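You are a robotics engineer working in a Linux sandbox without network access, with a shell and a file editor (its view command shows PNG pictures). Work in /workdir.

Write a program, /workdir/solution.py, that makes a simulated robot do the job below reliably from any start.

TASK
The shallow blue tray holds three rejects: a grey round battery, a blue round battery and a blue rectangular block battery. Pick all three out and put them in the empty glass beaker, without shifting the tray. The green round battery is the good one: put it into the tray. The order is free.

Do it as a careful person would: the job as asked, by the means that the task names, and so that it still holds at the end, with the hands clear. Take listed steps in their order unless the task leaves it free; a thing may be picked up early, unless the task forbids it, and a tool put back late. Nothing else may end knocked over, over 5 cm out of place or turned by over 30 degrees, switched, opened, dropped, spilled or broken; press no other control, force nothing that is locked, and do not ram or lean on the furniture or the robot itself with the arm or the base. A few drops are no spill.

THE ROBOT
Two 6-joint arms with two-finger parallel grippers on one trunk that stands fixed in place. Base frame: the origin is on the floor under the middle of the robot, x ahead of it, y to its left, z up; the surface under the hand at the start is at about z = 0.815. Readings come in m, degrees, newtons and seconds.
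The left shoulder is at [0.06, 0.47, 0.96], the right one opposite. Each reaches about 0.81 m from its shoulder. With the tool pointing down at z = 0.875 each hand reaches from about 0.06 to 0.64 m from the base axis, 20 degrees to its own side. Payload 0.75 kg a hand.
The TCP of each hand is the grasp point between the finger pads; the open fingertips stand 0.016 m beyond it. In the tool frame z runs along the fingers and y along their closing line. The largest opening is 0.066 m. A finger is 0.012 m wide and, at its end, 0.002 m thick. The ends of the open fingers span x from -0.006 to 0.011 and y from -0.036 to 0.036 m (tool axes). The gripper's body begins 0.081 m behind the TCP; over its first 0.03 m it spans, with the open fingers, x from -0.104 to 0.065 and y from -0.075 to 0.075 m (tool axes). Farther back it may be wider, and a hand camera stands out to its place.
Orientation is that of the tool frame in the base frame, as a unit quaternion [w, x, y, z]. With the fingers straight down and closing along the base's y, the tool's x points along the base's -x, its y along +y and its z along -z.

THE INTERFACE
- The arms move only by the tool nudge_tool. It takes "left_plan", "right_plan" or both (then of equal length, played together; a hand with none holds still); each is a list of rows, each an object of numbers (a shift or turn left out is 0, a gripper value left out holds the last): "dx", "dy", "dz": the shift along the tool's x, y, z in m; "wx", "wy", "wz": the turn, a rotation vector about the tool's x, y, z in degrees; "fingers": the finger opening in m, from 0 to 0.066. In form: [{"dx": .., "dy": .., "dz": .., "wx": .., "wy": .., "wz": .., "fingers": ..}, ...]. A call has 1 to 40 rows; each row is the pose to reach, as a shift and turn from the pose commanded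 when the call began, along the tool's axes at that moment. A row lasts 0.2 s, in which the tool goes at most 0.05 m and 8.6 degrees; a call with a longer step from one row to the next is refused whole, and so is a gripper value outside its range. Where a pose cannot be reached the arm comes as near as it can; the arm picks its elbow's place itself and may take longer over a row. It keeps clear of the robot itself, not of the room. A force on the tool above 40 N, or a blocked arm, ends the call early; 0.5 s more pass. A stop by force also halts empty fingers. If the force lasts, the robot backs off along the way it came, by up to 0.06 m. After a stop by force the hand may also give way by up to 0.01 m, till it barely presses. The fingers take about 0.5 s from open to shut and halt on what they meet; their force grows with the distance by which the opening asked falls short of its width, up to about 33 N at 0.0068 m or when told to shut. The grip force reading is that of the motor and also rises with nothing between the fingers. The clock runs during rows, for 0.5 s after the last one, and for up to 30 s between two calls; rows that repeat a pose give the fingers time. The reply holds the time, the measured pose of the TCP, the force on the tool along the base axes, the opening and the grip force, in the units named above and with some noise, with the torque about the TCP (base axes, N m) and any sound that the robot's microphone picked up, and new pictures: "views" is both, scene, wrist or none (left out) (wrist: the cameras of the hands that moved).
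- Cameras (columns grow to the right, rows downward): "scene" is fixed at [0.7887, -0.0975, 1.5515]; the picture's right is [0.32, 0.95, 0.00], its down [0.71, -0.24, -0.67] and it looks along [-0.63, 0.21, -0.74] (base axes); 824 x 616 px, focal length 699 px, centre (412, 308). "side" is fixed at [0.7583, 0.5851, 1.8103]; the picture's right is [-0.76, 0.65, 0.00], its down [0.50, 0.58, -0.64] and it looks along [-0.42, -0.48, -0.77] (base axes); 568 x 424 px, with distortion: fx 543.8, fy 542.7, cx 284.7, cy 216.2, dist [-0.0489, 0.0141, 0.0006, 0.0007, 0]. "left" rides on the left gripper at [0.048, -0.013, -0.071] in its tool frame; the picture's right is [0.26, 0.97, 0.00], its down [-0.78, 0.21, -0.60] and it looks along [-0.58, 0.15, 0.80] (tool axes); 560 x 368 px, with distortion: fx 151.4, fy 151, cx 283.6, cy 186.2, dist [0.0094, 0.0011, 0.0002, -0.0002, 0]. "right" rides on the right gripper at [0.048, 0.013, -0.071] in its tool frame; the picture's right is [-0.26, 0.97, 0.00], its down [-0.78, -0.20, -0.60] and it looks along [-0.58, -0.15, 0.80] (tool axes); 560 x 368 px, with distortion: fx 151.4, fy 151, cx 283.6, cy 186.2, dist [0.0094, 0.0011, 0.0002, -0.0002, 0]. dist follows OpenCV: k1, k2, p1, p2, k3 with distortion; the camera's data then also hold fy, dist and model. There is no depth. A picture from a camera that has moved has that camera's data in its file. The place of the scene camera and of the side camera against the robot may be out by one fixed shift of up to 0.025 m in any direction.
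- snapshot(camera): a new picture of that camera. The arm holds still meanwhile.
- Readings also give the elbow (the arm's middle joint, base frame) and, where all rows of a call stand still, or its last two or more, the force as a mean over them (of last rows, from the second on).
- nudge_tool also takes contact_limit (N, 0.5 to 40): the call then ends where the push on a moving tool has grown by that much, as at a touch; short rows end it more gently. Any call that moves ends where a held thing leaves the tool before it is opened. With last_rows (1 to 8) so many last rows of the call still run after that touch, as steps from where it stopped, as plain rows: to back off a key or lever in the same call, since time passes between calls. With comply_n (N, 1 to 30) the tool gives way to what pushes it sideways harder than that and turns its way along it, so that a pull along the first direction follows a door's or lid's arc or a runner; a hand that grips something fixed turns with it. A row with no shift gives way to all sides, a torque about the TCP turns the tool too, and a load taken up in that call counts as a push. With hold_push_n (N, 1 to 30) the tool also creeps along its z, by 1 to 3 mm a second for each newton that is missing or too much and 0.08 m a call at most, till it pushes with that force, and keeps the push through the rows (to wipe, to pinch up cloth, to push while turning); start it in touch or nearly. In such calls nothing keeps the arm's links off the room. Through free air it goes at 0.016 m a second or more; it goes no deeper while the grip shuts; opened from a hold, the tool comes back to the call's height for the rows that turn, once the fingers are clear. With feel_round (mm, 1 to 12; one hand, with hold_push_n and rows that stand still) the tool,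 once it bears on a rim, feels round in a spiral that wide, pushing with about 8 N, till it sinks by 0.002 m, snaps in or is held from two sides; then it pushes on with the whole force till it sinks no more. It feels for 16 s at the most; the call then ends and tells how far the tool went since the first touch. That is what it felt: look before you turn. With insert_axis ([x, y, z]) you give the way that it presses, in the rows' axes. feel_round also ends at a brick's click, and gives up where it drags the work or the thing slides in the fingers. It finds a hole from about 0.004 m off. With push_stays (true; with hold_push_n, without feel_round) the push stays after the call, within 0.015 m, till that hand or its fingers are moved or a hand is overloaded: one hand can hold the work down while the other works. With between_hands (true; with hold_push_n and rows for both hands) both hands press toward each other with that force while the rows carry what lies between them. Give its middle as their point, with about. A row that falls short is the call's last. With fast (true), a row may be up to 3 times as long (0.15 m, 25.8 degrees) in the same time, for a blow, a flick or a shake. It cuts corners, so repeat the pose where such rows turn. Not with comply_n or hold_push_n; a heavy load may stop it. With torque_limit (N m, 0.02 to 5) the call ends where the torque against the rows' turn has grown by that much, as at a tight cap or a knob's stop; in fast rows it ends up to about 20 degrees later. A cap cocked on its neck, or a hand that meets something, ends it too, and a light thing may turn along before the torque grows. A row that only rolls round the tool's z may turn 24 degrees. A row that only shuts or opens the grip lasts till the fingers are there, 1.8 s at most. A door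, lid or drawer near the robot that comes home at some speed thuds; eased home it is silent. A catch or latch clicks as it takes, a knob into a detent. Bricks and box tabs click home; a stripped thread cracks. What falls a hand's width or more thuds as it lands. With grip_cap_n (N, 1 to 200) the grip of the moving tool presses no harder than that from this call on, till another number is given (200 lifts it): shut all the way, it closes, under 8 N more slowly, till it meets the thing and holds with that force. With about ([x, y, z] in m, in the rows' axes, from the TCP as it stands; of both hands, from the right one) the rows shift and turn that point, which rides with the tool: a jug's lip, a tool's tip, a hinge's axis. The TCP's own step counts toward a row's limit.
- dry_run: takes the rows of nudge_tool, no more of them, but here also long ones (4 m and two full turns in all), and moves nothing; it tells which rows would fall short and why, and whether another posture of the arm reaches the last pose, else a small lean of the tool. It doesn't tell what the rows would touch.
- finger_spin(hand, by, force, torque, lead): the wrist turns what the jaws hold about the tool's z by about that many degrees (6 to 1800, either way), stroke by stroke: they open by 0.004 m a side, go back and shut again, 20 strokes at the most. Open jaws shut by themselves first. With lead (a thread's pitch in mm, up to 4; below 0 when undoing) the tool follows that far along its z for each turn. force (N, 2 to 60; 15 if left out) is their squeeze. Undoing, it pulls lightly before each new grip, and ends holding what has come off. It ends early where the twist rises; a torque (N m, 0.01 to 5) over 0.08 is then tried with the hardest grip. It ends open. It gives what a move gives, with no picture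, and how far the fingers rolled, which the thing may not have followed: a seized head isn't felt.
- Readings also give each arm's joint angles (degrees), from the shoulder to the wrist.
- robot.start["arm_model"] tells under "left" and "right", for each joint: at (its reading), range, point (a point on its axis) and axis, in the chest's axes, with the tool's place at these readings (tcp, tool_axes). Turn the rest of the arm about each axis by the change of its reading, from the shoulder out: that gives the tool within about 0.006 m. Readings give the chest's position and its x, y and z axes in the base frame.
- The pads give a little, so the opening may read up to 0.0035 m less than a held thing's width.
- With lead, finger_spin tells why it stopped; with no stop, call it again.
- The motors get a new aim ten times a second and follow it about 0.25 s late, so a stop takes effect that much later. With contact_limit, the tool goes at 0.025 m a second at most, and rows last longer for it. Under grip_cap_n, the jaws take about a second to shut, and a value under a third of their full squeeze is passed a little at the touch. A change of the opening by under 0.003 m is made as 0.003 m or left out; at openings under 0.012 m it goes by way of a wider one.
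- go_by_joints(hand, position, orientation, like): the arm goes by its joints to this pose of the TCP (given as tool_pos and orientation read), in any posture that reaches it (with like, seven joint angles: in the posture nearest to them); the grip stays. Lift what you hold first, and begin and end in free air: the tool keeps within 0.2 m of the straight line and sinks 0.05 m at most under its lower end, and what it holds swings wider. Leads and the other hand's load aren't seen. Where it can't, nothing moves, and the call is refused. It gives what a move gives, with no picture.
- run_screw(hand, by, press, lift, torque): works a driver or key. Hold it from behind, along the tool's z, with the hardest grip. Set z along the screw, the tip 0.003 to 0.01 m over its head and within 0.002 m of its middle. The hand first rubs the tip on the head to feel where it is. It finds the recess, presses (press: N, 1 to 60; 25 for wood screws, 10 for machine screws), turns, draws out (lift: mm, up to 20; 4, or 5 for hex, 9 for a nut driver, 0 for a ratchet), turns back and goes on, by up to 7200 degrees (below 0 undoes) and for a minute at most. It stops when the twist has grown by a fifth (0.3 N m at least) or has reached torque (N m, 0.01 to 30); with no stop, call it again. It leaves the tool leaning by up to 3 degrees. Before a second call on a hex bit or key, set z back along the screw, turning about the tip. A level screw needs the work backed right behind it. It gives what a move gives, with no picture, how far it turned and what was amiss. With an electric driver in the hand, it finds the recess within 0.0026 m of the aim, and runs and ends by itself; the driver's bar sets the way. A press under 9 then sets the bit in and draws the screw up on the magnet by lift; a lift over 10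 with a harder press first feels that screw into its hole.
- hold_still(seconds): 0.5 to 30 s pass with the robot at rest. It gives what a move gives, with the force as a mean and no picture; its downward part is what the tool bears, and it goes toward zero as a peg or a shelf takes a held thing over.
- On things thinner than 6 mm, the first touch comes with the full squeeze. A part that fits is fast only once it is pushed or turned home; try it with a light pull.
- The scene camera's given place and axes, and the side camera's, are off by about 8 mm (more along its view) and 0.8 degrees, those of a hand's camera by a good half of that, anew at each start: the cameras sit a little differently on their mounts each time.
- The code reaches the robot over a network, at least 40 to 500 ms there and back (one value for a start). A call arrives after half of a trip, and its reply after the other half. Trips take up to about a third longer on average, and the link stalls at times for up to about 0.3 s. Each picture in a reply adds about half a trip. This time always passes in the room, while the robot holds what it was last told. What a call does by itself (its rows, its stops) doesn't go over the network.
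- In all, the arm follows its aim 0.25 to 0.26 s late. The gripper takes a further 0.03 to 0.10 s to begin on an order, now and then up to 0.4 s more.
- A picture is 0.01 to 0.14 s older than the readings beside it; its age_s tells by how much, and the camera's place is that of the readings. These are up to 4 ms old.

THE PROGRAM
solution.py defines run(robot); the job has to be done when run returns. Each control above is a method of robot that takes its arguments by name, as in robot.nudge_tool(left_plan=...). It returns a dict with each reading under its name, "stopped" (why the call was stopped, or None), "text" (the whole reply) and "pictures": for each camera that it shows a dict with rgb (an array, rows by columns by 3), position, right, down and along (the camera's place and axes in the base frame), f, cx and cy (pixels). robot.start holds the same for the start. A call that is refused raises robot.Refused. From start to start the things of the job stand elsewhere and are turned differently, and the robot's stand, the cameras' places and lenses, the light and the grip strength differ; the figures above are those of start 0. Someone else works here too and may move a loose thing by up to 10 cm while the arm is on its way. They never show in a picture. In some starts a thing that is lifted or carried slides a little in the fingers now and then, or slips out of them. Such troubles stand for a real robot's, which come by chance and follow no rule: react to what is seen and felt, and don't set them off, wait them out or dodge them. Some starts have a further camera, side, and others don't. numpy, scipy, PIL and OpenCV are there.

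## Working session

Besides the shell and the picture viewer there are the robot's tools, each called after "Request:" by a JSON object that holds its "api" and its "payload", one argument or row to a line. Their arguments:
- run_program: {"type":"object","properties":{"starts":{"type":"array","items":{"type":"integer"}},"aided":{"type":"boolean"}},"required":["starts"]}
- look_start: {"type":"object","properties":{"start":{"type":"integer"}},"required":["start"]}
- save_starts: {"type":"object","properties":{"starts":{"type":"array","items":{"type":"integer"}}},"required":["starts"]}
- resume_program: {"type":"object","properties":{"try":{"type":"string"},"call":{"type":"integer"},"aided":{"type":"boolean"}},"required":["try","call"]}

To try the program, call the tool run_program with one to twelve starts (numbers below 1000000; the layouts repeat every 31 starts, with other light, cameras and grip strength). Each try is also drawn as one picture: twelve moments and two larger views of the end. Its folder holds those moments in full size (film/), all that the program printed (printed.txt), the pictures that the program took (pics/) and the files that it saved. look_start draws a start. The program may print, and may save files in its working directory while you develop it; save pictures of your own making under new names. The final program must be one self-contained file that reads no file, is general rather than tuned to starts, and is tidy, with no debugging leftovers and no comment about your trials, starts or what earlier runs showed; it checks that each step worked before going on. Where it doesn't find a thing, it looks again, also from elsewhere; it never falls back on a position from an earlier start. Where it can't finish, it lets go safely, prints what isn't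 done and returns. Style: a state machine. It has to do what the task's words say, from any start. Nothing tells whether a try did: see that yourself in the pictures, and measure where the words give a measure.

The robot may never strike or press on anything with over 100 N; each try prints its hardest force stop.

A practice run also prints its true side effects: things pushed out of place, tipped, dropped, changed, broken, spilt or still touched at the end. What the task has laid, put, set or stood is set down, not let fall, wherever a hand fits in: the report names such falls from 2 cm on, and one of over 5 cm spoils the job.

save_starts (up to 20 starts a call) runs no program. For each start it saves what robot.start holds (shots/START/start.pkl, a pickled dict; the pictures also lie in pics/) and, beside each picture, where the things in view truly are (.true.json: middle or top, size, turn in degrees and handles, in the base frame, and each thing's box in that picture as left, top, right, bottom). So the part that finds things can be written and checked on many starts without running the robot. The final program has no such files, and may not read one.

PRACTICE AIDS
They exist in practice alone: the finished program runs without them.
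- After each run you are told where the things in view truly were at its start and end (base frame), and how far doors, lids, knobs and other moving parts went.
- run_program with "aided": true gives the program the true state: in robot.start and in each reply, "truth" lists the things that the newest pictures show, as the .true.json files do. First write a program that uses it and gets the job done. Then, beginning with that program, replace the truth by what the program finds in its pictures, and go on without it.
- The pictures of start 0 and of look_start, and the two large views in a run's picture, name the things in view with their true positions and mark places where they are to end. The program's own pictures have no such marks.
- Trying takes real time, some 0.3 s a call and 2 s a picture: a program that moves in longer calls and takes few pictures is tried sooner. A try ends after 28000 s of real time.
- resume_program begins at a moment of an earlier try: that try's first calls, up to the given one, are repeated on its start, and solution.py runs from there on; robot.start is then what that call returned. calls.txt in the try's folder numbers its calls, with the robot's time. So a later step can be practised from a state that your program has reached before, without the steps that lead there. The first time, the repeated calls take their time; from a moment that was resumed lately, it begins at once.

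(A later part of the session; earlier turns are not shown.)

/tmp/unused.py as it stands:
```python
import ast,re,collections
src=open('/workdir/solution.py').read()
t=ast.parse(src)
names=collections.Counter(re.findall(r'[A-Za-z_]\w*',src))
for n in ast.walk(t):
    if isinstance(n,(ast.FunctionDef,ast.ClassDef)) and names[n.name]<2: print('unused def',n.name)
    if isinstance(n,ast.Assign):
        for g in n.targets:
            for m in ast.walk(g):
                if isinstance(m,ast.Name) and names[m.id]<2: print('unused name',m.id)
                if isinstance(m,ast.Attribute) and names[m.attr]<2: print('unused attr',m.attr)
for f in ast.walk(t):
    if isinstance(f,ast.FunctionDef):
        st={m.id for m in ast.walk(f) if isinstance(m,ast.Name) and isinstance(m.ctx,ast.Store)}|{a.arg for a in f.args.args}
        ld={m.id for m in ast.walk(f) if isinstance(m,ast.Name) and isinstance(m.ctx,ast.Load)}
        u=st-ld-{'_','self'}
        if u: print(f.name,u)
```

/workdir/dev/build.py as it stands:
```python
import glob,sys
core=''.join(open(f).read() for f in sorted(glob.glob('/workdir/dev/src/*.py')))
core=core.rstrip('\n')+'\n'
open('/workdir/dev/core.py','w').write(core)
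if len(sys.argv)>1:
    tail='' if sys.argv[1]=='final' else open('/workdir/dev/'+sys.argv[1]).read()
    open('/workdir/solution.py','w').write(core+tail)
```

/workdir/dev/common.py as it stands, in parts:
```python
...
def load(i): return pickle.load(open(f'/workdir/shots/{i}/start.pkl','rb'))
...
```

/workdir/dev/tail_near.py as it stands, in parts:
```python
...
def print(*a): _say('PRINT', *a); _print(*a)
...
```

View /workdir/runs/039_start25/film.png

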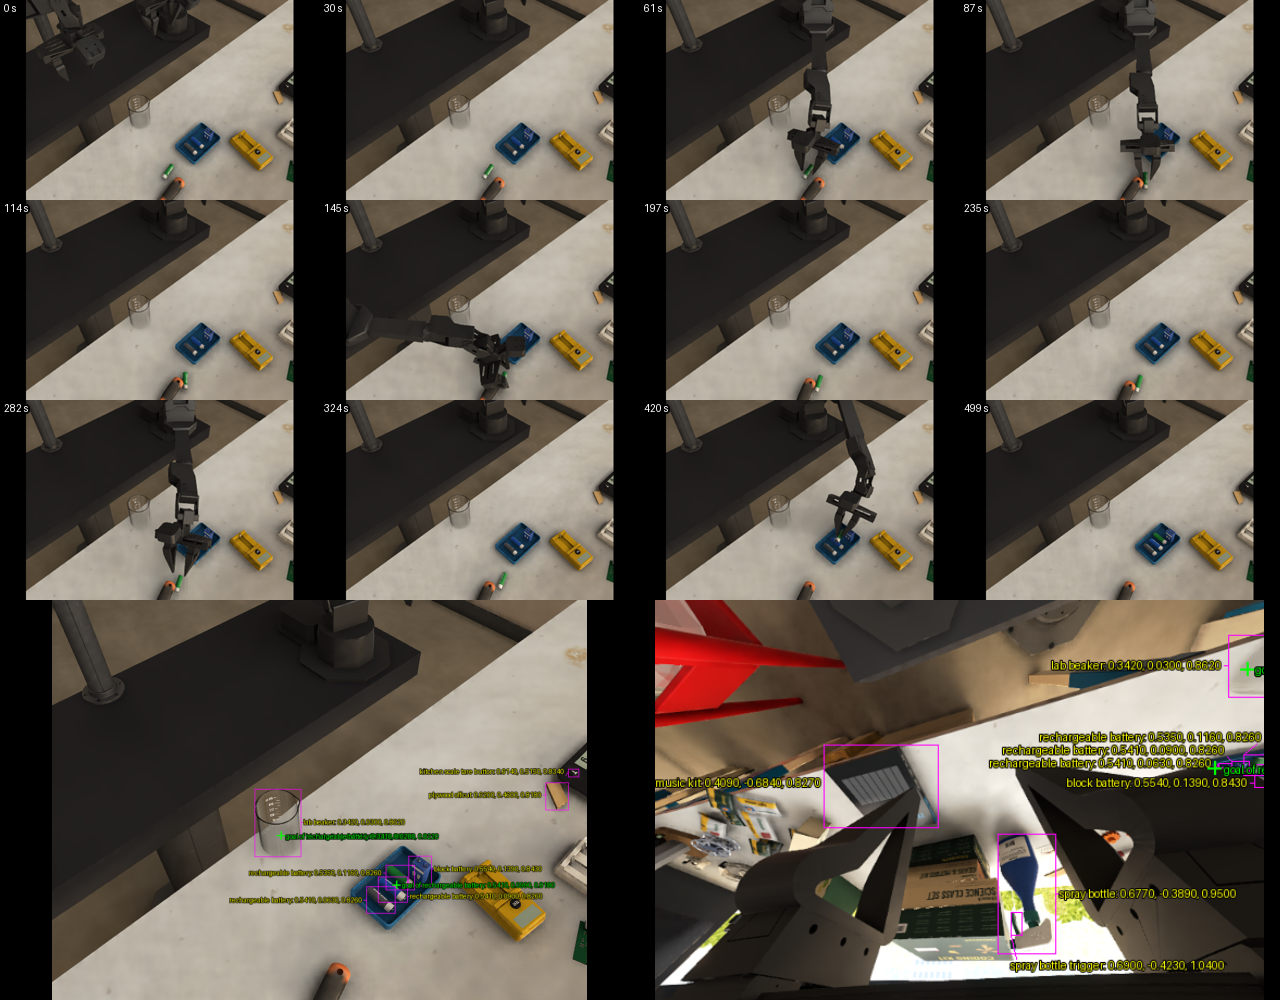

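```bash
cd /workdir/dev; python - <<'E'
from lib import *
log=pickle.load(open('/workdir/runs/039_start25/log.pkl','rb'))
for i in [17,19,20,21,22,23,25,30,36,37,38,39,40,41,42,43,56,58,60,62,74,75,76,77,78,79,80]:
    n,r,k=log[i]
    print(i,n[:5],np.array(r['left_tool_pos'])*1000,r['left_wrist_force'],r['left_grip_width'],r['left_joint angles'],(r['stopped'] or '')[:30])
print(log[41][1]['text'][:600])
E
```

```text
17 nudge [583.  -26.1 891.6] [-17.4, 15.5, 0.7] 0.0336 [41.0, 58.7, 0.0, 36.7, 13.2, 42.4, -41.2] Traceback (most recent call last):
  File "<stdin>", line 5, in <module>
KeyError: 'left_tool_pos'
```

```bash
cd /workdir/dev; python - <<'E'
from lib import *
log=pickle.load(open('/workdir/runs/039_start25/log.pkl','rb'))
for i in [17,20,21,22,23,25,30,36,37,38,39,40,41,42,43,56,60,62,74,75,76,77,78,79,80]:
    n,r,k=log[i]
    if 'left_tool_pos' in r: print(i,n[:5],np.array(r['left_tool_pos'])*1000,r['left_wrist_force'],r['left_grip_width'],r['left_joint angles'][:4],(r['stopped'] or '')[:30])
print(log[41][1]['text'][:500])
E
```

```text
17 nudge [583.  -26.1 891.6] [-17.4, 15.5, 0.7] 0.0336 [41.0, 58.7, 0.0, 36.7] 
20 nudge [587.9 -28.9 864.9] [0.9, -1.5, 5.0] 0.0336 [40.6, 61.8, 0.0, 36.4] 
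21 nudge [589.  -29.4 847.7] [7.3, -5.5, 5.0] 0.0336 [40.6, 63.3, 0.0, 36.7] 
22 nudge [589.5 -30.6 844.8] [-23.6, 20.4, 4.1] 0.0336 [40.7, 63.7, 0.0, 36.6] 
23 nudge [591.6 -32.8 847.6] [-2.2, 2.8, 3.5] 0.0336 [40.7, 63.9, 0.0, 36.3] 
25 nudge [590.4 -31.9 840.1] [1.2, -0.6, 3.5] 0.0336 [40.7, 64.3, 0.0, 36.5] 
30 nudge [590.7 -32.3 837.4] [2.3, -2.3, 6.5] 0.0336 [40.7, 65.0, 0.0, 35.7] 
36 nudge [591.4 -32.6 837. ] [-7.4, 7.7, 10.0] 0.0334 [40.7, 65.0, 0.0, 35.9] 
37 nudge [591.2 -32.4 837.1] [-1.0, 1.6, 3.8] 0.0336 [40.8, 65.1, 0.0, 35.5] 
38 nudge [592.1 -33.  837.1] [15.5, -13.3, 3.3] 0.0126 [40.8, 65.1, 0.0, 35.8] 
39 nudge [591.1 -32.7 837.1] [-10.5, 9.6, -1.9] 0.0126 [40.8, 65.1, 0.0, 35.5] 
40 nudge [590.6 -32.8 837.3] [-1.1, 0.2, -5.1] 0.0124 [40.8, 65.1, 0.0, 35.5] 
41 nudge [591.1 -33.3 840.2] [-7.0, 5.9, 0.4] 0.0124 [40.8, 64.8, 0.0, 35.6] stopped in row 3 (left hand): 
42 nudge [565.4 -11.1 939.6] [5.0, -4.9, 1.7] 0.0 [40.7, 48.1, 0.0, 48.6] stopped in row 7 (left hand): 
43 go_by [564. -10. 956.] [-24.4, 19.7, -5.2] 0.0 [40.7, 48.1, 0.0, 44.6] 
56 nudge [584.3 -16.1 891.6] [2.0, -3.1, 4.2] 0.0338 [39.9, 58.5, 0.0, 36.3] 
60 nudge [591.  -17.7 844.3] [2.5, -2.0, 4.0] 0.0338 [40.4, 63.0, 0.0, 36.5] 
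62 nudge [594.  -20.1 839.4] [-2.0, 2.2, 4.8] 0.0338 [40.5, 63.8, 0.0, 36.6] 
74 nudge [594.  -20.3 835.7] [0.5, 1.3, 12.4] 0.0338 [40.4, 64.3, 0.0, 36.3] 
75 nudge [593.9 -20.4 835.7] [-8.5, 7.8, 5.2] 0.0338 [40.5, 64.3, 0.0, 36.2] 
76 nudge [593.5 -20.8 835.7] [-11.6, 11.0, 2.5] 0.0126 [40.6, 64.3, 0.0, 36.1] 
77 nudge [593.4 -21.1 835.6] [-2.2, 1.9, -3.9] 0.0126 [40.6, 64.3, 0.0, 36.1] 
78 nudge [592.8 -21.1 835.8] [-1.8, 1.8, 0.2] 0.0126 [40.6, 64.2, 0.0, 36.3] stopped in row 3 (left hand): 
79 nudge [550.9  13.2 997.3] [8.7, -6.1, -4.5] 0.0126 [40.7, 40.6, 0.0, 49.7] 
80 go_by [543.4  19.1 991.9] [6.2, -6.2, -4.8] 0.0126 [40.7, 40.4, 0.0, 49.8] 
t: 312.0
left_tool_pos: [0.5911, -0.0333, 0.8402]
left_orientation: [0.375, 0.578, 0.717, -0.107]
left_wrist_force: [-7.0, 5.9, 0.4]
left_torque: [-0.01, -0.12, 0.04]
left_grip_width: 0.0124
left_grasp_force: 31.2
left_joint angles: [40.8, 64.8, 0.0, 35.6, 17.2, 35.8, -46.9]
left_elbow: [0.2851, 0.276, 1.0341]
right_tool_pos: [0.2759, -0.4246, 1.0959]
right_orientation: [0.01, 0.002, 1.0, 0.001]
right_wrist_force: [0.8, -1.5, -0.1]
right_torque: [0.13, -0.01, 0.04]
right_grip_width: 0.0655
right
```

```bash
cd /workdir/dev; rm -rf src_039_backup; cp -r src src_040; python build.py final; cp ../solution.py final_040.py; cd ..; wc -l solution.py; awk 'length>120{print FILENAME": "FNR": "length}' solution.py; python /tmp/unused.py 2>&1 | tail; python -m pyflakes solution.py 2>&1 | head; grep -n "truth\|open(\|pickle\|import \|print(" solution.py; python -c "import solution"; rm -rf __pycache__
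```

```text
1773 solution.py
unused def prepare
unused def choose
unused def approach
unused def carry
unused def verify
unused def recover
unused def finish
python3.13: No module named pyflakes
7:import copy
8:import itertools
9:from dataclasses import dataclass, replace
10:from enum import Enum, auto
12:import cv2
13:import numpy as np
14:from scipy.ndimage import binary_dilation, distance_transform_edt, gaussian_filter1d, map_coordinates
15:from scipy.spatial.transform import Rotation
1303:            print(f'Not done: the {name} is not in its place ({reason}).')
1305:            print('Done: the three rejects are in the beaker and the green battery is in the tray.')
1309:        print(f'Setback: {what}')
```

Request:
{"api": "run_program", "payload": {
  "starts": [160,161,162,163,164,165,166,167,168,169,170,171]
}}

```text
start 160: the program ran to its end; ended at 301 s after 151 calls; force stops 0; side effects: none; picture: runs/040_start160/film.png
truly, at the start (base frame, m): block battery middle [0.499, 0.137, 0.843], turned 0.0 degrees; lab beaker middle [0.377, 0.224, 0.862], turned 28.0 degrees; rechargeable battery middle [0.49, 0.066, 0.826], turned 0.0 degrees; rechargeable battery middle [0.49, 0.098, 0.826], turned 0.0 degrees; rechargeable battery middle [0.473, -0.07, 0.822], turned -39.0 degrees; battery tray top [0.49, 0.1, 0.818], turned -90.0 degrees; battery tray middle [0.49, 0.1, 0.824], turned -90.0 degrees; cross screwdriver middle [0.55, -0.13, 0.83], turned -84.0 degrees; battery tester middle [0.62, 0.2, 0.829], turned -98.0 degrees; test key middle [0.642, 0.197, 0.844], slid to -0.0 (shut 0.0, open 0.002); plywood offcut middle [0.57, 0.46, 0.818], turned -40.0 degrees
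truly, at the end (base frame, m): lab beaker middle [0.374, 0.227, 0.862], turned 31.0 degrees; rechargeable battery middle [0.353, 0.233, 0.844], turned 176.0 degrees; rechargeable battery middle [0.359, 0.22, 0.844], turned 178.0 degrees; rechargeable battery middle [0.49, 0.102, 0.826], turned -49.0 degrees; battery tray top [0.49, 0.1, 0.818], turned -90.0 degrees; spray bottle trigger middle [0.64, -0.423, 1.04], turned to -0.0 degrees (shut 0.0, open 20.0); music kit middle [0.359, -0.684, 0.827], turned -90.0 degrees; kitchen scale tare button middle [0.564, 0.515, 0.834], slid to -0.0 (shut 0.0, open 0.002); plywood offcut middle [0.57, 0.46, 0.818], turned -40.0 degrees; spray bottle middle [0.627, -0.389, 0.95], turned 110.0 degrees
truly, parts that move: test key slides from 0 (shut) to 2 (open) mm: -0 at the start, -0 to -0 on the way, -0 at the end; kitchen scale tare button slides from 0 (shut) to 2 (open) mm: -0 at the start, -0 to -0 on the way, -0 at the end; spray bottle trigger turns from 0 (shut) to 20 (open) degrees: -0 at the start, -0 to -0 on the way, -0 at the end; charger switch turns from -12 (shut) to 12 (open) degrees: -12 at the start, -12 to -12 on the way, -12 at the end; right spring contact slides from 0 (shut) to 4 (open) mm: -0 at the start, -0 to -0 on the way, -0 at the end; tester spring contact slides from 0 (shut) to 4 (open) mm: -0 at the start, -0 to -0 on the way, -0 at the end
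Setback: the green battery is no longer where it was
Done: the three rejects are in the beaker and the green battery is in the tray.

start 161: the program ran to its end; ended at 255 s after 130 calls; force stops 0; side effects: none; picture: runs/040_start161/film.png
truly, at the start (base frame, m): block battery middle [0.499, 0.087, 0.843], turned 0.0 degrees; lab beaker middle [0.373, 0.141, 0.862], turned 92.0 degrees; rechargeable battery middle [0.49, 0.016, 0.826], turned 0.0 degrees; rechargeable battery middle [0.49, 0.048, 0.826], turned 0.0 degrees; rechargeable battery middle [0.278, -0.037, 0.822], turned -99.0 degrees; battery tray top [0.49, 0.05, 0.818], turned -90.0 degrees; battery tray middle [0.49, 0.05, 0.824], turned -90.0 degrees; tester spring contact middle [0.571, 0.157, 0.841], slid to -0.0 (shut 0.0, open 0.004); cross screwdriver middle [0.55, -0.18, 0.83], turned -84.0 degrees; battery tester middle [0.62, 0.15, 0.829], turned -98.0 degrees; test key middle [0.642, 0.147, 0.844], slid to -0.0 (shut 0.0, open 0.002); plywood offcut middle [0.57, 0.41, 0.818], turned -40.0 degrees
truly, at the end (base frame, m): lab beaker middle [0.366, 0.144, 0.862], turned 91.0 degrees; rechargeable battery middle [0.351, 0.154, 0.855], turned 155.0 degrees; rechargeable battery middle [0.493, 0.049, 0.826], turned -42.0 degrees; battery tray top [0.49, 0.05, 0.818], turned -90.0 degrees; spray bottle trigger middle [0.64, -0.473, 1.04], turned to -0.0 degrees (shut 0.0, open 20.0); kitchen scale tare button middle [0.564, 0.465, 0.834], slid to -0.0 (shut 0.0, open 0.002); plywood offcut middle [0.57, 0.41, 0.818], turned -40.0 degrees; spray bottle middle [0.627, -0.439, 0.95], turned 110.0 degrees; music kit middle [0.359, -0.734, 0.827],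 turned -90.0 degrees
truly, parts that move: tester spring contact slides from 0 (shut) to 4 (open) mm: -0 at the start, -0 to -0 on the way, -0 at the end; test key slides from 0 (shut) to 2 (open) mm: -0 at the start, -0 to -0 on the way, -0 at the end; kitchen scale tare button slides from 0 (shut) to 2 (open) mm: -0 at the start, -0 to -0 on the way, -0 at the end; spray bottle trigger turns from 0 (shut) to 20 (open) degrees: -0 at the start, -0 to -0 on the way, -0 at the end; right spring contact slides from 0 (shut) to 4 (open) mm: -0 at the start, -0 to -0 on the way, -0 at the end; left spring contact slides from 0 (shut) to 4 (open) mm: -0 at the start, -0 to -0 on the way, -0 at the end; charger switch turns from -12 (shut) to 12 (open) degrees: -12 at the start, -12 to -12 on the way, -12 at the end
Done: the three rejects are in the beaker and the green battery is in the tray.

start 162: the program ran to its end; ended at 248 s after 121 calls; force stops 0; side effects: none; picture: runs/040_start162/film.png
truly, at the start (base frame, m): block battery middle [0.499, 0.087, 0.843], turned 0.0 degrees; lab beaker middle [0.303, 0.124, 0.862], turned 172.0 degrees; rechargeable battery middle [0.49, 0.016, 0.826], turned 0.0 degrees; rechargeable battery middle [0.49, 0.048, 0.826], turned 0.0 degrees; rechargeable battery middle [0.352, -0.208, 0.822], turned -58.0 degrees; battery tray top [0.49, 0.05, 0.818], turned -90.0 degrees; battery tray middle [0.49, 0.05, 0.824], turned -90.0 degrees; cross screwdriver middle [0.55, -0.18, 0.83], turned -84.0 degrees; tester spring contact middle [0.571, 0.157, 0.841], slid to -0.0 (shut 0.0, open 0.004)
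truly, at the end (base frame, m): block battery middle [0.306, 0.118, 0.843], turned -31.0 degrees; lab beaker middle [0.302, 0.129, 0.862], turned 173.0 degrees; rechargeable battery middle [0.496, 0.051, 0.826], turned -136.0 degrees; battery tray top [0.49, 0.05, 0.818], turned -90.0 degrees; spray bottle trigger middle [0.64, -0.473, 1.04], turned to -0.0 degrees (shut 0.0, open 20.0); kitchen scale tare button middle [0.564, 0.465, 0.834], slid to -0.0 (shut 0.0, open 0.002); spray bottle middle [0.627, -0.439, 0.95], turned 110.0 degrees; plywood offcut middle [0.57, 0.41, 0.818], turned -40.0 degrees; music kit middle [0.359, -0.734, 0.827], turned -90.0 degrees
truly, parts that move: tester spring contact slides from 0 (shut) to 4 (open) mm: -0 at the start, -0 to -0 on the way, -0 at the end; kitchen scale tare button slides from 0 (shut) to 2 (open) mm: -0 at the start, -0 to -0 on the way, -0 at the end; spray bottle trigger turns from 0 (shut) to 20 (open) degrees: -0 at the start, -0 to -0 on the way, -0 at the end; test key slides from 0 (shut) to 2 (open) mm: -0 at the start, -0 to -0 on the way, -0 at the end; left spring contact slides from 0 (shut) to 4 (open) mm: -0 at the start, -0 to -0 on the way, -0 at the end; right spring contact slides from 0 (shut) to 4 (open) mm: -0 at the start, -0 to -0 on the way, -0 at the end; charger switch turns from -12 (shut) to 12 (open) degrees: -12 at the start, -12 to -12 on the way, -12 at the end
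Done: the three rejects are in the beaker and the green battery is in the tray.

start 163: the program ran to its end; ended at 260 s after 123 calls; force stops 0; side effects: none; picture: runs/040_start163/film.png
truly, at the start (base frame, m): block battery middle [0.499, 0.137, 0.843], turned 0.0 degrees; lab beaker middle [0.368, 0.211, 0.862], turned 16.0 degrees; rechargeable battery middle [0.49, 0.066, 0.826], turned 0.0 degrees; rechargeable battery middle [0.49, 0.098, 0.826], turned 0.0 degrees; rechargeable battery middle [0.344, 0.003, 0.822], turned 88.0 degrees; battery tray top [0.49, 0.1, 0.818], turned -90.0 degrees; cross screwdriver middle [0.55, -0.13, 0.83], turned -84.0 degrees; battery tray middle [0.49, 0.1, 0.824], turned -90.0 degrees; tester spring contact middle [0.571, 0.207, 0.841], slid to -0.0 (shut 0.0, open 0.004)
truly, at the end (base frame, m): block battery middle [0.378, 0.202, 0.843], turned -25.0 degrees; lab beaker middle [0.367, 0.213, 0.862], turned 16.0 degrees; rechargeable battery middle [0.37, 0.223, 0.836], turned 4.0 degrees; rechargeable battery middle [0.485, 0.098, 0.826], turned 88.0 degrees; battery tray top [0.49, 0.1, 0.818], turned -90.0 degrees; spray bottle trigger middle [0.64, -0.423, 1.04], turned to -0.0 degrees (shut 0.0, open 20.0); music kit middle [0.359, -0.684, 0.827], turned -90.0 degrees; spray bottle middle [0.627, -0.389, 0.95], turned 110.0 degrees; kitchen scale tare button middle [0.564, 0.515, 0.834], slid to -0.0 (shut 0.0, open 0.002); plywood offcut middle [0.57, 0.46, 0.818], turned -40.0 degrees; tester spring contact middle [0.571, 0.207, 0.841], slid to -0.0 (shut 0.0, open 0.004)
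truly, parts that move: tester spring contact slides from 0 (shut) to 4 (open) mm: -0 at the start, -0 to -0 on the way, -0 at the end; kitchen scale tare button slides from 0 (shut) to 2 (open) mm: -0 at the start, -0 to -0 on the way, -0 at the end; spray bottle trigger turns from 0 (shut) to 20 (open) degrees: -0 at the start, -0 to -0 on the way, -0 at the end; test key slides from 0 (shut) to 2 (open) mm: -0 at the start, -0 to -0 on the way, -0 at the end; right spring contact slides from 0 (shut) to 4 (open) mm: -0 at the start, -0 to -0 on the way, -0 at the end; left spring contact slides from 0 (shut) to 4 (open) mm: -0 at the start, -0 to -0 on the way, -0 at the end
Done: the three rejects are in the beaker and the green battery is in the tray.

start 164: the program ran to its end; ended at 273 s after 127 calls; force stops 0; side effects: none; picture: runs/040_start164/film.png
truly, at the start (base frame, m): block battery middle [0.549, 0.037, 0.843], turned 0.0 degrees; lab beaker middle [0.347, -0.021, 0.862], turned -120.0 degrees; rechargeable battery middle [0.54, -0.034, 0.826], turned 0.0 degrees; rechargeable battery middle [0.54, -0.002, 0.826], turned 0.0 degrees; rechargeable battery middle [0.395, -0.277, 0.822], turned 94.0 degrees; battery tray top [0.54, 0.0, 0.818], turned -90.0 degrees; battery tray middle [0.54, 0.0, 0.824], turned -90.0 degrees; cross screwdriver middle [0.6, -0.23, 0.83], turned -84.0 degrees; tester spring contact middle [0.621, 0.107, 0.841], slid to -0.0 (shut 0.0, open 0.004)
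truly, at the end (base frame, m): block battery middle [0.334, -0.014, 0.843], turned -44.0 degrees; lab beaker middle [0.346, -0.024, 0.862], turned -121.0 degrees; rechargeable battery middle [0.35, -0.039, 0.837], turned 23.0 degrees; rechargeable battery middle [0.346, -0.031, 0.826], turned 46.0 degrees; rechargeable battery middle [0.532, -0.016, 0.826], turned 47.0 degrees; battery tray top [0.54, 0.0, 0.818], turned -90.0 degrees; spray bottle trigger middle [0.69, -0.523, 1.04], turned to -0.0 degrees (shut 0.0, open 20.0); plywood offcut middle [0.62, 0.36, 0.818], turned -40.0 degrees; spray bottle middle [0.677, -0.489, 0.95], turned 110.0 degrees
truly, parts that move: tester spring contact slides from 0 (shut) to 4 (open) mm: -0 at the start, -0 to -0 on the way, -0 at the end; kitchen scale tare button slides from 0 (shut) to 2 (open) mm: -0 at the start, -0 to -0 on the way, -0 at the end; spray bottle trigger turns from 0 (shut) to 20 (open) degrees: -0 at the start, -0 to -0 on the way, -0 at the end; test key slides from 0 (shut) to 2 (open) mm: -0 at the start, -0 to -0 on the way, -0 at the end; right spring contact slides from 0 (shut) to 4 (open) mm: -0 at the start, -0 to -0 on the way, -0 at the end; left spring contact slides from 0 (shut) to 4 (open) mm: -0 at the start, -0 to -0 on the way, -0 at the end
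Done: the three rejects are in the beaker and the green battery is in the tray.

start 165: the program ran to its end; ended at 345 s after 166 calls; force stops 0; side effects: none; picture: runs/040_start165/film.png
truly, at the start (base frame, m): block battery middle [0.499, -0.013, 0.843], turned 0.0 degrees; lab beaker middle [0.365, -0.009, 0.862], turned 97.0 degrees; rechargeable battery middle [0.49, -0.084, 0.826], turned 0.0 degrees; rechargeable battery middle [0.49, -0.052, 0.826], turned 0.0 degrees; rechargeable battery middle [0.332, -0.089, 0.822], turned 60.0 degrees; battery tray top [0.49, -0.05, 0.818], turned -90.0 degrees; battery tray middle [0.49, -0.05, 0.824], turned -90.0 degrees; cross screwdriver middle [0.55, -0.28, 0.83], turned -84.0 degrees; battery tester middle [0.62, 0.05, 0.829], turned -98.0 degrees; test key middle [0.642, 0.047, 0.844], slid to -0.0 (shut 0.0, open 0.002)
truly, at the end (base frame, m): block battery middle [0.365, 0.004, 0.843], turned 78.0 degrees; lab beaker middle [0.361, -0.011, 0.862], turned 95.0 degrees; rechargeable battery middle [0.356, -0.016, 0.826], turned -29.0 degrees; rechargeable battery middle [0.347, -0.027, 0.844], turned 83.0 degrees; rechargeable battery middle [0.489, -0.05, 0.826], turned 58.0 degrees; battery tray top [0.489, -0.051, 0.818], turned -90.0 degrees; kitchen scale tare button middle [0.564, 0.365, 0.834], slid to -0.0 (shut 0.0, open 0.002); spray bottle trigger middle [0.64, -0.573, 1.04], turned to -0.0 degrees (shut 0.0, open 20.0); spray bottle middle [0.627, -0.539, 0.95], turned 110.0 degrees; cross screwdriver middle [0.55, -0.28, 0.83], turned -84.0 degrees; plywood offcut middle [0.57, 0.31, 0.818], turned -40.0 degrees
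truly, parts that move: test key slides from 0 (shut) to 2 (open) mm: -0 at the start, -0 to -0 on the way, -0 at the end; kitchen scale tare button slides from 0 (shut) to 2 (open) mm: -0 at the start, -0 to -0 on the way, -0 at the end; spray bottle trigger turns from 0 (shut) to 20 (open) degrees: -0 at the start, -0 to -0 on the way, -0 at the end; tester spring contact slides from 0 (shut) to 4 (open) mm: -0 at the start, -0 to -0 on the way, -0 at the end; charger switch turns from -12 (shut) to 12 (open) degrees: -12 at the start, -12 to -12 on the way, -12 at the end; right spring contact slides from 0 (shut) to 4 (open) mm: -0 at the start, -0 to -0 on the way, -0 at the end
Setback: carry was cut short: stopped in row 6 (right hand): the held thing left the tool; the commanded pose is now the measured one
Done: the three rejects are in the beaker and the green battery is in the tray.

start 166: the program ran to its end; ended at 231 s after 123 calls; force stops 0; side effects: none; picture: runs/040_start166/film.png
truly, at the start (base frame, m): block battery middle [0.549, 0.137, 0.843], turned 0.0 degrees; lab beaker middle [0.369, 0.073, 0.862], turned -70.0 degrees; rechargeable battery middle [0.54, 0.066, 0.826], turned 0.0 degrees; rechargeable battery middle [0.54, 0.098, 0.826], turned 0.0 degrees; rechargeable battery middle [0.388, -0.046, 0.822], turned -95.0 degrees; battery tray top [0.54, 0.1, 0.818], turned -90.0 degrees; battery tray middle [0.54, 0.1, 0.824], turned -90.0 degrees; cross screwdriver middle [0.6, -0.13, 0.83], turned -84.0 degrees; tester spring contact middle [0.621, 0.207, 0.841], slid to -0.0 (shut 0.0, open 0.004)
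truly, at the end (base frame, m): block battery middle [0.363, 0.087, 0.843], turned -13.0 degrees; lab beaker middle [0.366, 0.073, 0.862], turned -70.0 degrees; rechargeable battery middle [0.361, 0.066, 0.84], turned -29.0 degrees; rechargeable battery middle [0.536, 0.096, 0.826], turned 73.0 degrees; battery tray top [0.54, 0.1, 0.818], turned -90.0 degrees; music kit middle [0.409, -0.684, 0.827], turned -90.0 degrees; spray bottle trigger middle [0.69, -0.423, 1.04], turned to -0.0 degrees (shut 0.0, open 20.0); kitchen scale tare button middle [0.614, 0.515, 0.834], slid to -0.0 (shut 0.0, open 0.002); plywood offcut middle [0.62, 0.46, 0.818], turned -40.0 degrees; spray bottle middle [0.677, -0.389, 0.95], turned 110.0 degrees
truly, parts that move: tester spring contact slides from 0 (shut) to 4 (open) mm: -0 at the start, -0 to -0 on the way, -0 at the end; kitchen scale tare button slides from 0 (shut) to 2 (open) mm: -0 at the start, -0 to -0 on the way, -0 at the end; spray bottle trigger turns from 0 (shut) to 20 (open) degrees: -0 at the start, -0 to -0 on the way, -0 at the end; test key slides from 0 (shut) to 2 (open) mm: -0 at the start, -0 to -0 on the way, -0 at the end; charger switch turns from -12 (shut) to 12 (open) degrees: -12 at the start, -12 to -12 on the way, -12 at the end; right spring contact slides from 0 (shut) to 4 (open) mm: -0 at the start, -0 to -0 on the way, -0 at the end
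Done: the three rejects are in the beaker and the green battery is in the tray.

start 167: the program ran to its end; ended at 268 s after 138 calls; force stops 0; side effects: none; picture: runs/040_start167/film.png
truly, at the start (base frame, m): block battery middle [0.499, 0.037, 0.843], turned 0.0 degrees; lab beaker middle [0.284, 0.048, 0.862], turned -14.0 degrees; rechargeable battery middle [0.49, -0.034, 0.826], turned 0.0 degrees; rechargeable battery middle [0.49, -0.002, 0.826], turned 0.0 degrees; rechargeable battery middle [0.433, -0.109, 0.822], turned 19.0 degrees; battery tray top [0.49, 0.0, 0.818], turned -90.0 degrees; cross screwdriver middle [0.55, -0.23, 0.83], turned -84.0 degrees; battery tray middle [0.49, 0.0, 0.824], turned -90.0 degrees; tester spring contact middle [0.571, 0.107, 0.841], slid to -0.0 (shut 0.0, open 0.004); failed print middle [0.66, -0.13, 0.823], turned -90.0 degrees
truly, at the end (base frame, m): block battery middle [0.288, 0.065, 0.843], turned -35.0 degrees; lab beaker middle [0.284, 0.051, 0.862], turned -11.0 degrees; rechargeable battery middle [0.287, 0.037, 0.837], turned 5.0 degrees; rechargeable battery middle [0.286, 0.048, 0.826], turned 145.0 degrees; rechargeable battery middle [0.479, -0.013, 0.826], turned 63.0 degrees; battery tray top [0.49, 0.0, 0.818], turned -90.0 degrees; spray bottle trigger middle [0.64, -0.523, 1.04], turned to -0.0 degrees (shut 0.0, open 20.0); kitchen scale tare button middle [0.564, 0.415, 0.834], slid to -0.0 (shut 0.0, open 0.002); spray bottle middle [0.627, -0.489, 0.95], turned 110.0 degrees; plywood offcut middle [0.57, 0.36, 0.818], turned -40.0 degrees; cross screwdriver middle [0.55, -0.23, 0.83], turned -84.0 degrees
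truly, parts that move: tester spring contact slides from 0 (shut) to 4 (open) mm: -0 at the start, -0 to -0 on the way, -0 at the end; kitchen scale tare button slides from 0 (shut) to 2 (open) mm: -0 at the start, -0 to -0 on the way, -0 at the end; spray bottle trigger turns from 0 (shut) to 20 (open) degrees: -0 at the start, -0 to -0 on the way, -0 at the end; test key slides from 0 (shut) to 2 (open) mm: -0 at the start, -0 to -0 on the way, -0 at the end; right spring contact slides from 0 (shut) to 4 (open) mm: -0 at the start, -0 to -0 on the way, -0 at the end; left spring contact slides from 0 (shut) to 4 (open) mm: -0 at the start, -0 to -0 on the way, -0 at the end; charger switch turns from -12 (shut) to 12 (open) degrees: -12 at the start, -12 to -12 on the way, -12 at the end
Done: the three rejects are in the beaker and the green battery is in the tray.

start 168: the program ran to its end; ended at 310 s after 151 calls; force stops 0; side effects: none; picture: runs/040_start168/film.png
truly, at the start (base frame, m): block battery middle [0.499, 0.037, 0.843], turned 0.0 degrees; lab beaker middle [0.38, -0.028, 0.862], turned 166.0 degrees; rechargeable battery middle [0.49, -0.034, 0.826], turned 0.0 degrees; rechargeable battery middle [0.49, -0.002, 0.826], turned 0.0 degrees; rechargeable battery middle [0.34, -0.185, 0.822], turned -163.0 degrees; battery tray top [0.49, 0.0, 0.818], turned -90.0 degrees; cross screwdriver middle [0.55, -0.23, 0.83], turned -84.0 degrees; battery tray middle [0.49, 0.0, 0.824], turned -90.0 degrees; tester spring contact middle [0.571, 0.107, 0.841], slid to -0.0 (shut 0.0, open 0.004); battery tester middle [0.62, 0.1, 0.829], turned -98.0 degrees
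truly, at the end (base frame, m): block battery middle [0.356, -0.01, 0.843], turned 19.0 degrees; lab beaker middle [0.368, -0.023, 0.862], turned 162.0 degrees; rechargeable battery middle [0.375, -0.031, 0.835], turned -136.0 degrees; rechargeable battery middle [0.366, -0.023, 0.826], turned 19.0 degrees; rechargeable battery middle [0.5, -0.002, 0.826], turned 94.0 degrees; battery tray top [0.49, 0.0, 0.818], turned -90.0 degrees; spray bottle trigger middle [0.64, -0.523, 1.04], turned to -0.0 degrees (shut 0.0, open 20.0); kitchen scale tare button middle [0.564, 0.415, 0.834], slid to -0.0 (shut 0.0, open 0.002); spray bottle middle [0.627, -0.489, 0.95], turned 110.0 degrees; plywood offcut middle [0.57, 0.36, 0.818], turned -40.0 degrees; cross screwdriver middle [0.55, -0.23, 0.83], turned -84.0 degrees
truly, parts that move: tester spring contact slides from 0 (shut) to 4 (open) mm: -0 at the start, -0 to -0 on the way, -0 at the end; kitchen scale tare button slides from 0 (shut) to 2 (open) mm: -0 at the start, -0 to -0 on the way, -0 at the end; spray bottle trigger turns from 0 (shut) to 20 (open) degrees: -0 at the start, -0 to -0 on the way, -0 at the end; test key slides from 0 (shut) to 2 (open) mm: -0 at the start, -0 to -0 on the way, -0 at the end; right spring contact slides from 0 (shut) to 4 (open) mm: -0 at the start, -0 to -0 on the way, -0 at the end; left spring contact slides from 0 (shut) to 4 (open) mm: -0 at the start, -0 to -0 on the way, -0 at the end
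Setback: carry was cut short: stopped in row 7 (right hand): the held thing left the tool; the commanded pose is now the measured one
Done: the three rejects are in the beaker and the green battery is in the tray.

start 169: the program ran to its end; ended at 313 s after 136 calls; force stops 0; side effects: none; picture: runs/040_start169/film.png
truly, at the start (base frame, m): block battery middle [0.499, -0.013, 0.843], turned 0.0 degrees; lab beaker middle [0.293, 0.032, 0.862], turned -98.0 degrees; rechargeable battery middle [0.49, -0.084, 0.826], turned 0.0 degrees; rechargeable battery middle [0.49, -0.052, 0.826], turned 0.0 degrees; rechargeable battery middle [0.482, -0.239, 0.822], turned 156.0 degrees; battery tray top [0.49, -0.05, 0.818], turned -90.0 degrees; battery tray middle [0.49, -0.05, 0.824], turned -90.0 degrees; tester spring contact middle [0.571, 0.057, 0.841], slid to -0.0 (shut 0.0, open 0.004); cross screwdriver middle [0.55, -0.28, 0.83], turned -84.0 degrees; battery tester middle [0.62, 0.05, 0.829], turned -98.0 degrees; test key middle [0.642, 0.047, 0.844], slid to -0.0 (shut 0.0, open 0.002)
truly, at the end (base frame, m): block battery middle [0.305, 0.017, 0.832], turned 162.0 degrees; lab beaker middle [0.296, 0.026, 0.862], turned -99.0 degrees; rechargeable battery middle [0.282, 0.029, 0.837], turned -111.0 degrees; rechargeable battery middle [0.293, 0.028, 0.826], turned 44.0 degrees; rechargeable battery middle [0.493, -0.056, 0.826], turned -135.0 degrees; battery tray top [0.49, -0.052, 0.818], turned -90.0 degrees; kitchen scale tare button middle [0.564, 0.365, 0.834], slid to -0.0 (shut 0.0, open 0.002); spray bottle trigger middle [0.64, -0.573, 1.04], turned to -0.0 degrees (shut 0.0, open 20.0); cross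 screwdriver middle [0.55, -0.28, 0.83], turned -84.0 degrees; spray bottle middle [0.627, -0.539, 0.95], turned 110.0 degrees; plywood offcut middle [0.57, 0.31, 0.818], turned -40.0 degrees
truly, parts that move: tester spring contact slides from 0 (shut) to 4 (open) mm: -0 at the start, -0 to -0 on the way, -0 at the end; test key slides from 0 (shut) to 2 (open) mm: -0 at the start, -0 to -0 on the way, -0 at the end; kitchen scale tare button slides from 0 (shut) to 2 (open) mm: -0 at the start, -0 to -0 on the way, -0 at the end; spray bottle trigger turns from 0 (shut) to 20 (open) degrees: -0 at the start, -0 to -0 on the way, -0 at the end; right spring contact slides from 0 (shut) to 4 (open) mm: -0 at the start, -0 to -0 on the way, -0 at the end; left spring contact slides from 0 (shut) to 4 (open) mm: -0 at the start, -0 to -0 on the way, -0 at the end
Setback: the beaker is no longer where it was
Done: the three rejects are in the beaker and the green battery is in the tray.

start 170: the program ran to its end; ended at 219 s after 119 calls; force stops 0; side effects: none; picture: runs/040_start170/film.png
truly, at the start (base frame, m): block battery middle [0.449, -0.013, 0.843], turned 0.0 degrees; lab beaker middle [0.257, -0.046, 0.862], turned -105.0 degrees; rechargeable battery middle [0.44, -0.084, 0.826], turned 0.0 degrees; rechargeable battery middle [0.44, -0.052, 0.826], turned 0.0 degrees; rechargeable battery middle [0.281, -0.303, 0.822], turned -22.0 degrees; battery tray top [0.44, -0.05, 0.818], turned -90.0 degrees; battery tray middle [0.44, -0.05, 0.824], turned -90.0 degrees; cross screwdriver middle [0.5, -0.28, 0.83], turned -84.0 degrees; tester spring contact middle [0.521, 0.057, 0.841], slid to -0.0 (shut 0.0, open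 0.004); battery tester middle [0.57, 0.05, 0.829], turned -98.0 degrees; test key middle [0.592, 0.047, 0.844], slid to -0.0 (shut 0.0, open 0.002); failed print middle [0.61, -0.18, 0.823], turned -90.0 degrees; printed gear middle [0.62, -0.25, 0.826], turned -90.0 degrees
truly, at the end (base frame, m): block battery middle [0.251, -0.045, 0.843], turned 27.0 degrees; lab beaker middle [0.257, -0.051, 0.862], turned -106.0 degrees; rechargeable battery middle [0.265, -0.059, 0.84], turned 49.0 degrees; rechargeable battery middle [0.258, -0.061, 0.826], turned 21.0 degrees; rechargeable battery middle [0.439, -0.046, 0.826], turned 45.0 degrees; battery tray top [0.44, -0.048, 0.818], turned -90.0 degrees; kitchen scale tare button middle [0.514, 0.365, 0.834], slid to -0.0 (shut 0.0, open 0.002); spray bottle trigger middle [0.59, -0.573, 1.04], turned to -0.0 degrees (shut 0.0, open 20.0); spray bottle middle [0.577, -0.539, 0.95], turned 110.0 degrees; plywood offcut middle [0.52, 0.31, 0.818], turned -40.0 degrees; cross screwdriver middle [0.5, -0.28, 0.83], turned -84.0 degrees; kitchen scale middle [0.6, 0.42, 0.824], turned -90.0 degrees
truly, parts that move: tester spring contact slides from 0 (shut) to 4 (open) mm: -0 at the start, -0 to -0 on the way, -0 at the end; test key slides from 0 (shut) to 2 (open) mm: -0 at the start, -0 to -0 on the way, -0 at the end; kitchen scale tare button slides from 0 (shut) to 2 (open) mm: -0 at the start, -0 to -0 on the way, -0 at the end; spray bottle trigger turns from 0 (shut) to 20 (open) degrees: -0 at the start, -0 to -0 on the way, -0 at the end; right spring contact slides from 0 (shut) to 4 (open) mm: -0 at the start, -0 to -0 on the way, -0 at the end; left spring contact slides from 0 (shut) to 4 (open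) mm: -0 at the start, -0 to -0 on the way, -0 at the end
Done: the three rejects are in the beaker and the green battery is in the tray.

start 171: the program ran to its end; ended at 346 s after 149 calls; force stops 0; side effects: none; picture: runs/040_start171/film.png
truly, at the start (base frame, m): block battery middle [0.499, 0.137, 0.843], turned 0.0 degrees; lab beaker middle [0.287, 0.137, 0.862], turned 175.0 degrees; rechargeable battery middle [0.49, 0.066, 0.826], turned 0.0 degrees; rechargeable battery middle [0.49, 0.098, 0.826], turned 0.0 degrees; rechargeable battery middle [0.339, -0.1, 0.822], turned -75.0 degrees; battery tray top [0.49, 0.1, 0.818], turned -90.0 degrees; battery tray middle [0.49, 0.1, 0.824], turned -90.0 degrees; tester spring contact middle [0.571, 0.207, 0.841], slid to -0.0 (shut 0.0, open 0.004); cross screwdriver middle [0.55, -0.13, 0.83], turned -84.0 degrees; battery tester middle [0.62, 0.2, 0.829], turned -98.0 degrees; test key middle [0.642, 0.197, 0.844], slid to -0.0 (shut 0.0, open 0.002)
truly, at the end (base frame, m): block battery middle [0.284, 0.127, 0.843], turned -15.0 degrees; lab beaker middle [0.285, 0.144, 0.862], turned 174.0 degrees; rechargeable battery middle [0.279, 0.145, 0.826], turned -16.0 degrees; rechargeable battery middle [0.49, 0.101, 0.826], turned -42.0 degrees; battery tray top [0.49, 0.102, 0.818], turned -90.0 degrees; spray bottle trigger middle [0.64, -0.423, 1.04], turned to -0.0 degrees (shut 0.0, open 20.0); music kit middle [0.359, -0.684, 0.827], turned -90.0 degrees; kitchen scale tare button middle [0.564, 0.515, 0.834], slid to -0.0 (shut 0.0, open 0.002); spray bottle middle [0.627, -0.389, 0.95], turned 110.0 degrees; plywood offcut middle [0.57, 0.46, 0.818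], turned -40.0 degrees; tester spring contact middle [0.571, 0.207, 0.841], slid to -0.0 (shut 0.0, open 0.004)
truly, parts that move: tester spring contact slides from 0 (shut) to 4 (open) mm: -0 at the start, -0 to -0 on the way, -0 at the end; test key slides from 0 (shut) to 2 (open) mm: -0 at the start, -0 to -0 on the way, -0 at the end; kitchen scale tare button slides from 0 (shut) to 2 (open) mm: -0 at the start, -0 to -0 on the way, -0 at the end; spray bottle trigger turns from 0 (shut) to 20 (open) degrees: -0 at the start, -0 to -0 on the way, -0 at the end; charger switch turns from -12 (shut) to 12 (open) degrees: -12 at the start, -12 to -12 on the way, -12 at the end; right spring contact slides from 0 (shut) to 4 (open) mm: -0 at the start, -0 to -0 on the way, -0 at the end; left spring contact slides from 0 (shut) to 4 (open) mm: -0 at the start, -0 to -0 on the way, -0 at the end
Setback: carry was cut short: stopped in row 3 (left hand): the held thing left the tool; the commanded pose is now the measured one
Done: the three rejects are in the beaker and the green battery is in the tray.
```

```bash
cd /workdir/dev; cat t32.py | head -30; python t32.py 040
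```

```text
# last look into the beaker of each run: python t32.py 031 [starts...]
from lib import *
import json,os
from multiprocessing import Pool
def one(d):
    for f in sorted(glob.glob(d+'/pics/*_left.png')+glob.glob(d+'/pics/*_right.png'))[::-1]:
        j=json.load(open(f[:-4]+'.json')); j['rgb']=cv2.imread(f)[:,:,::-1]
        if j['position'][2]<1.03: continue
        v=C.fixed_view(j); e=v.eye
        b,s=C.find_rims(v,[(e[0]-0.07,e[0]+0.07),(e[1]-0.07,e[1]+0.07)])[0]
        if s>0.45:
            return label(crop(v,b.centre-[0,0,0.02],r=33,s=4),d.split('start')[1]+' '+os.path.basename(f)[:3])
    return np.zeros((264,264,3),np.uint8)
ds=sorted(sum((glob.glob(f'/workdir/runs/{a}*') for a in sys.argv[1:]),[]))
with Pool(2) as p: ims=p.map(one,ds)
while len(ims)%6: ims.append(ims[0]*0)
cv2.imwrite('/workdir/out/a.jpg',np.vstack([np.hstack(ims[i:i+6]) for i in range(0,len(ims),6)]))
```

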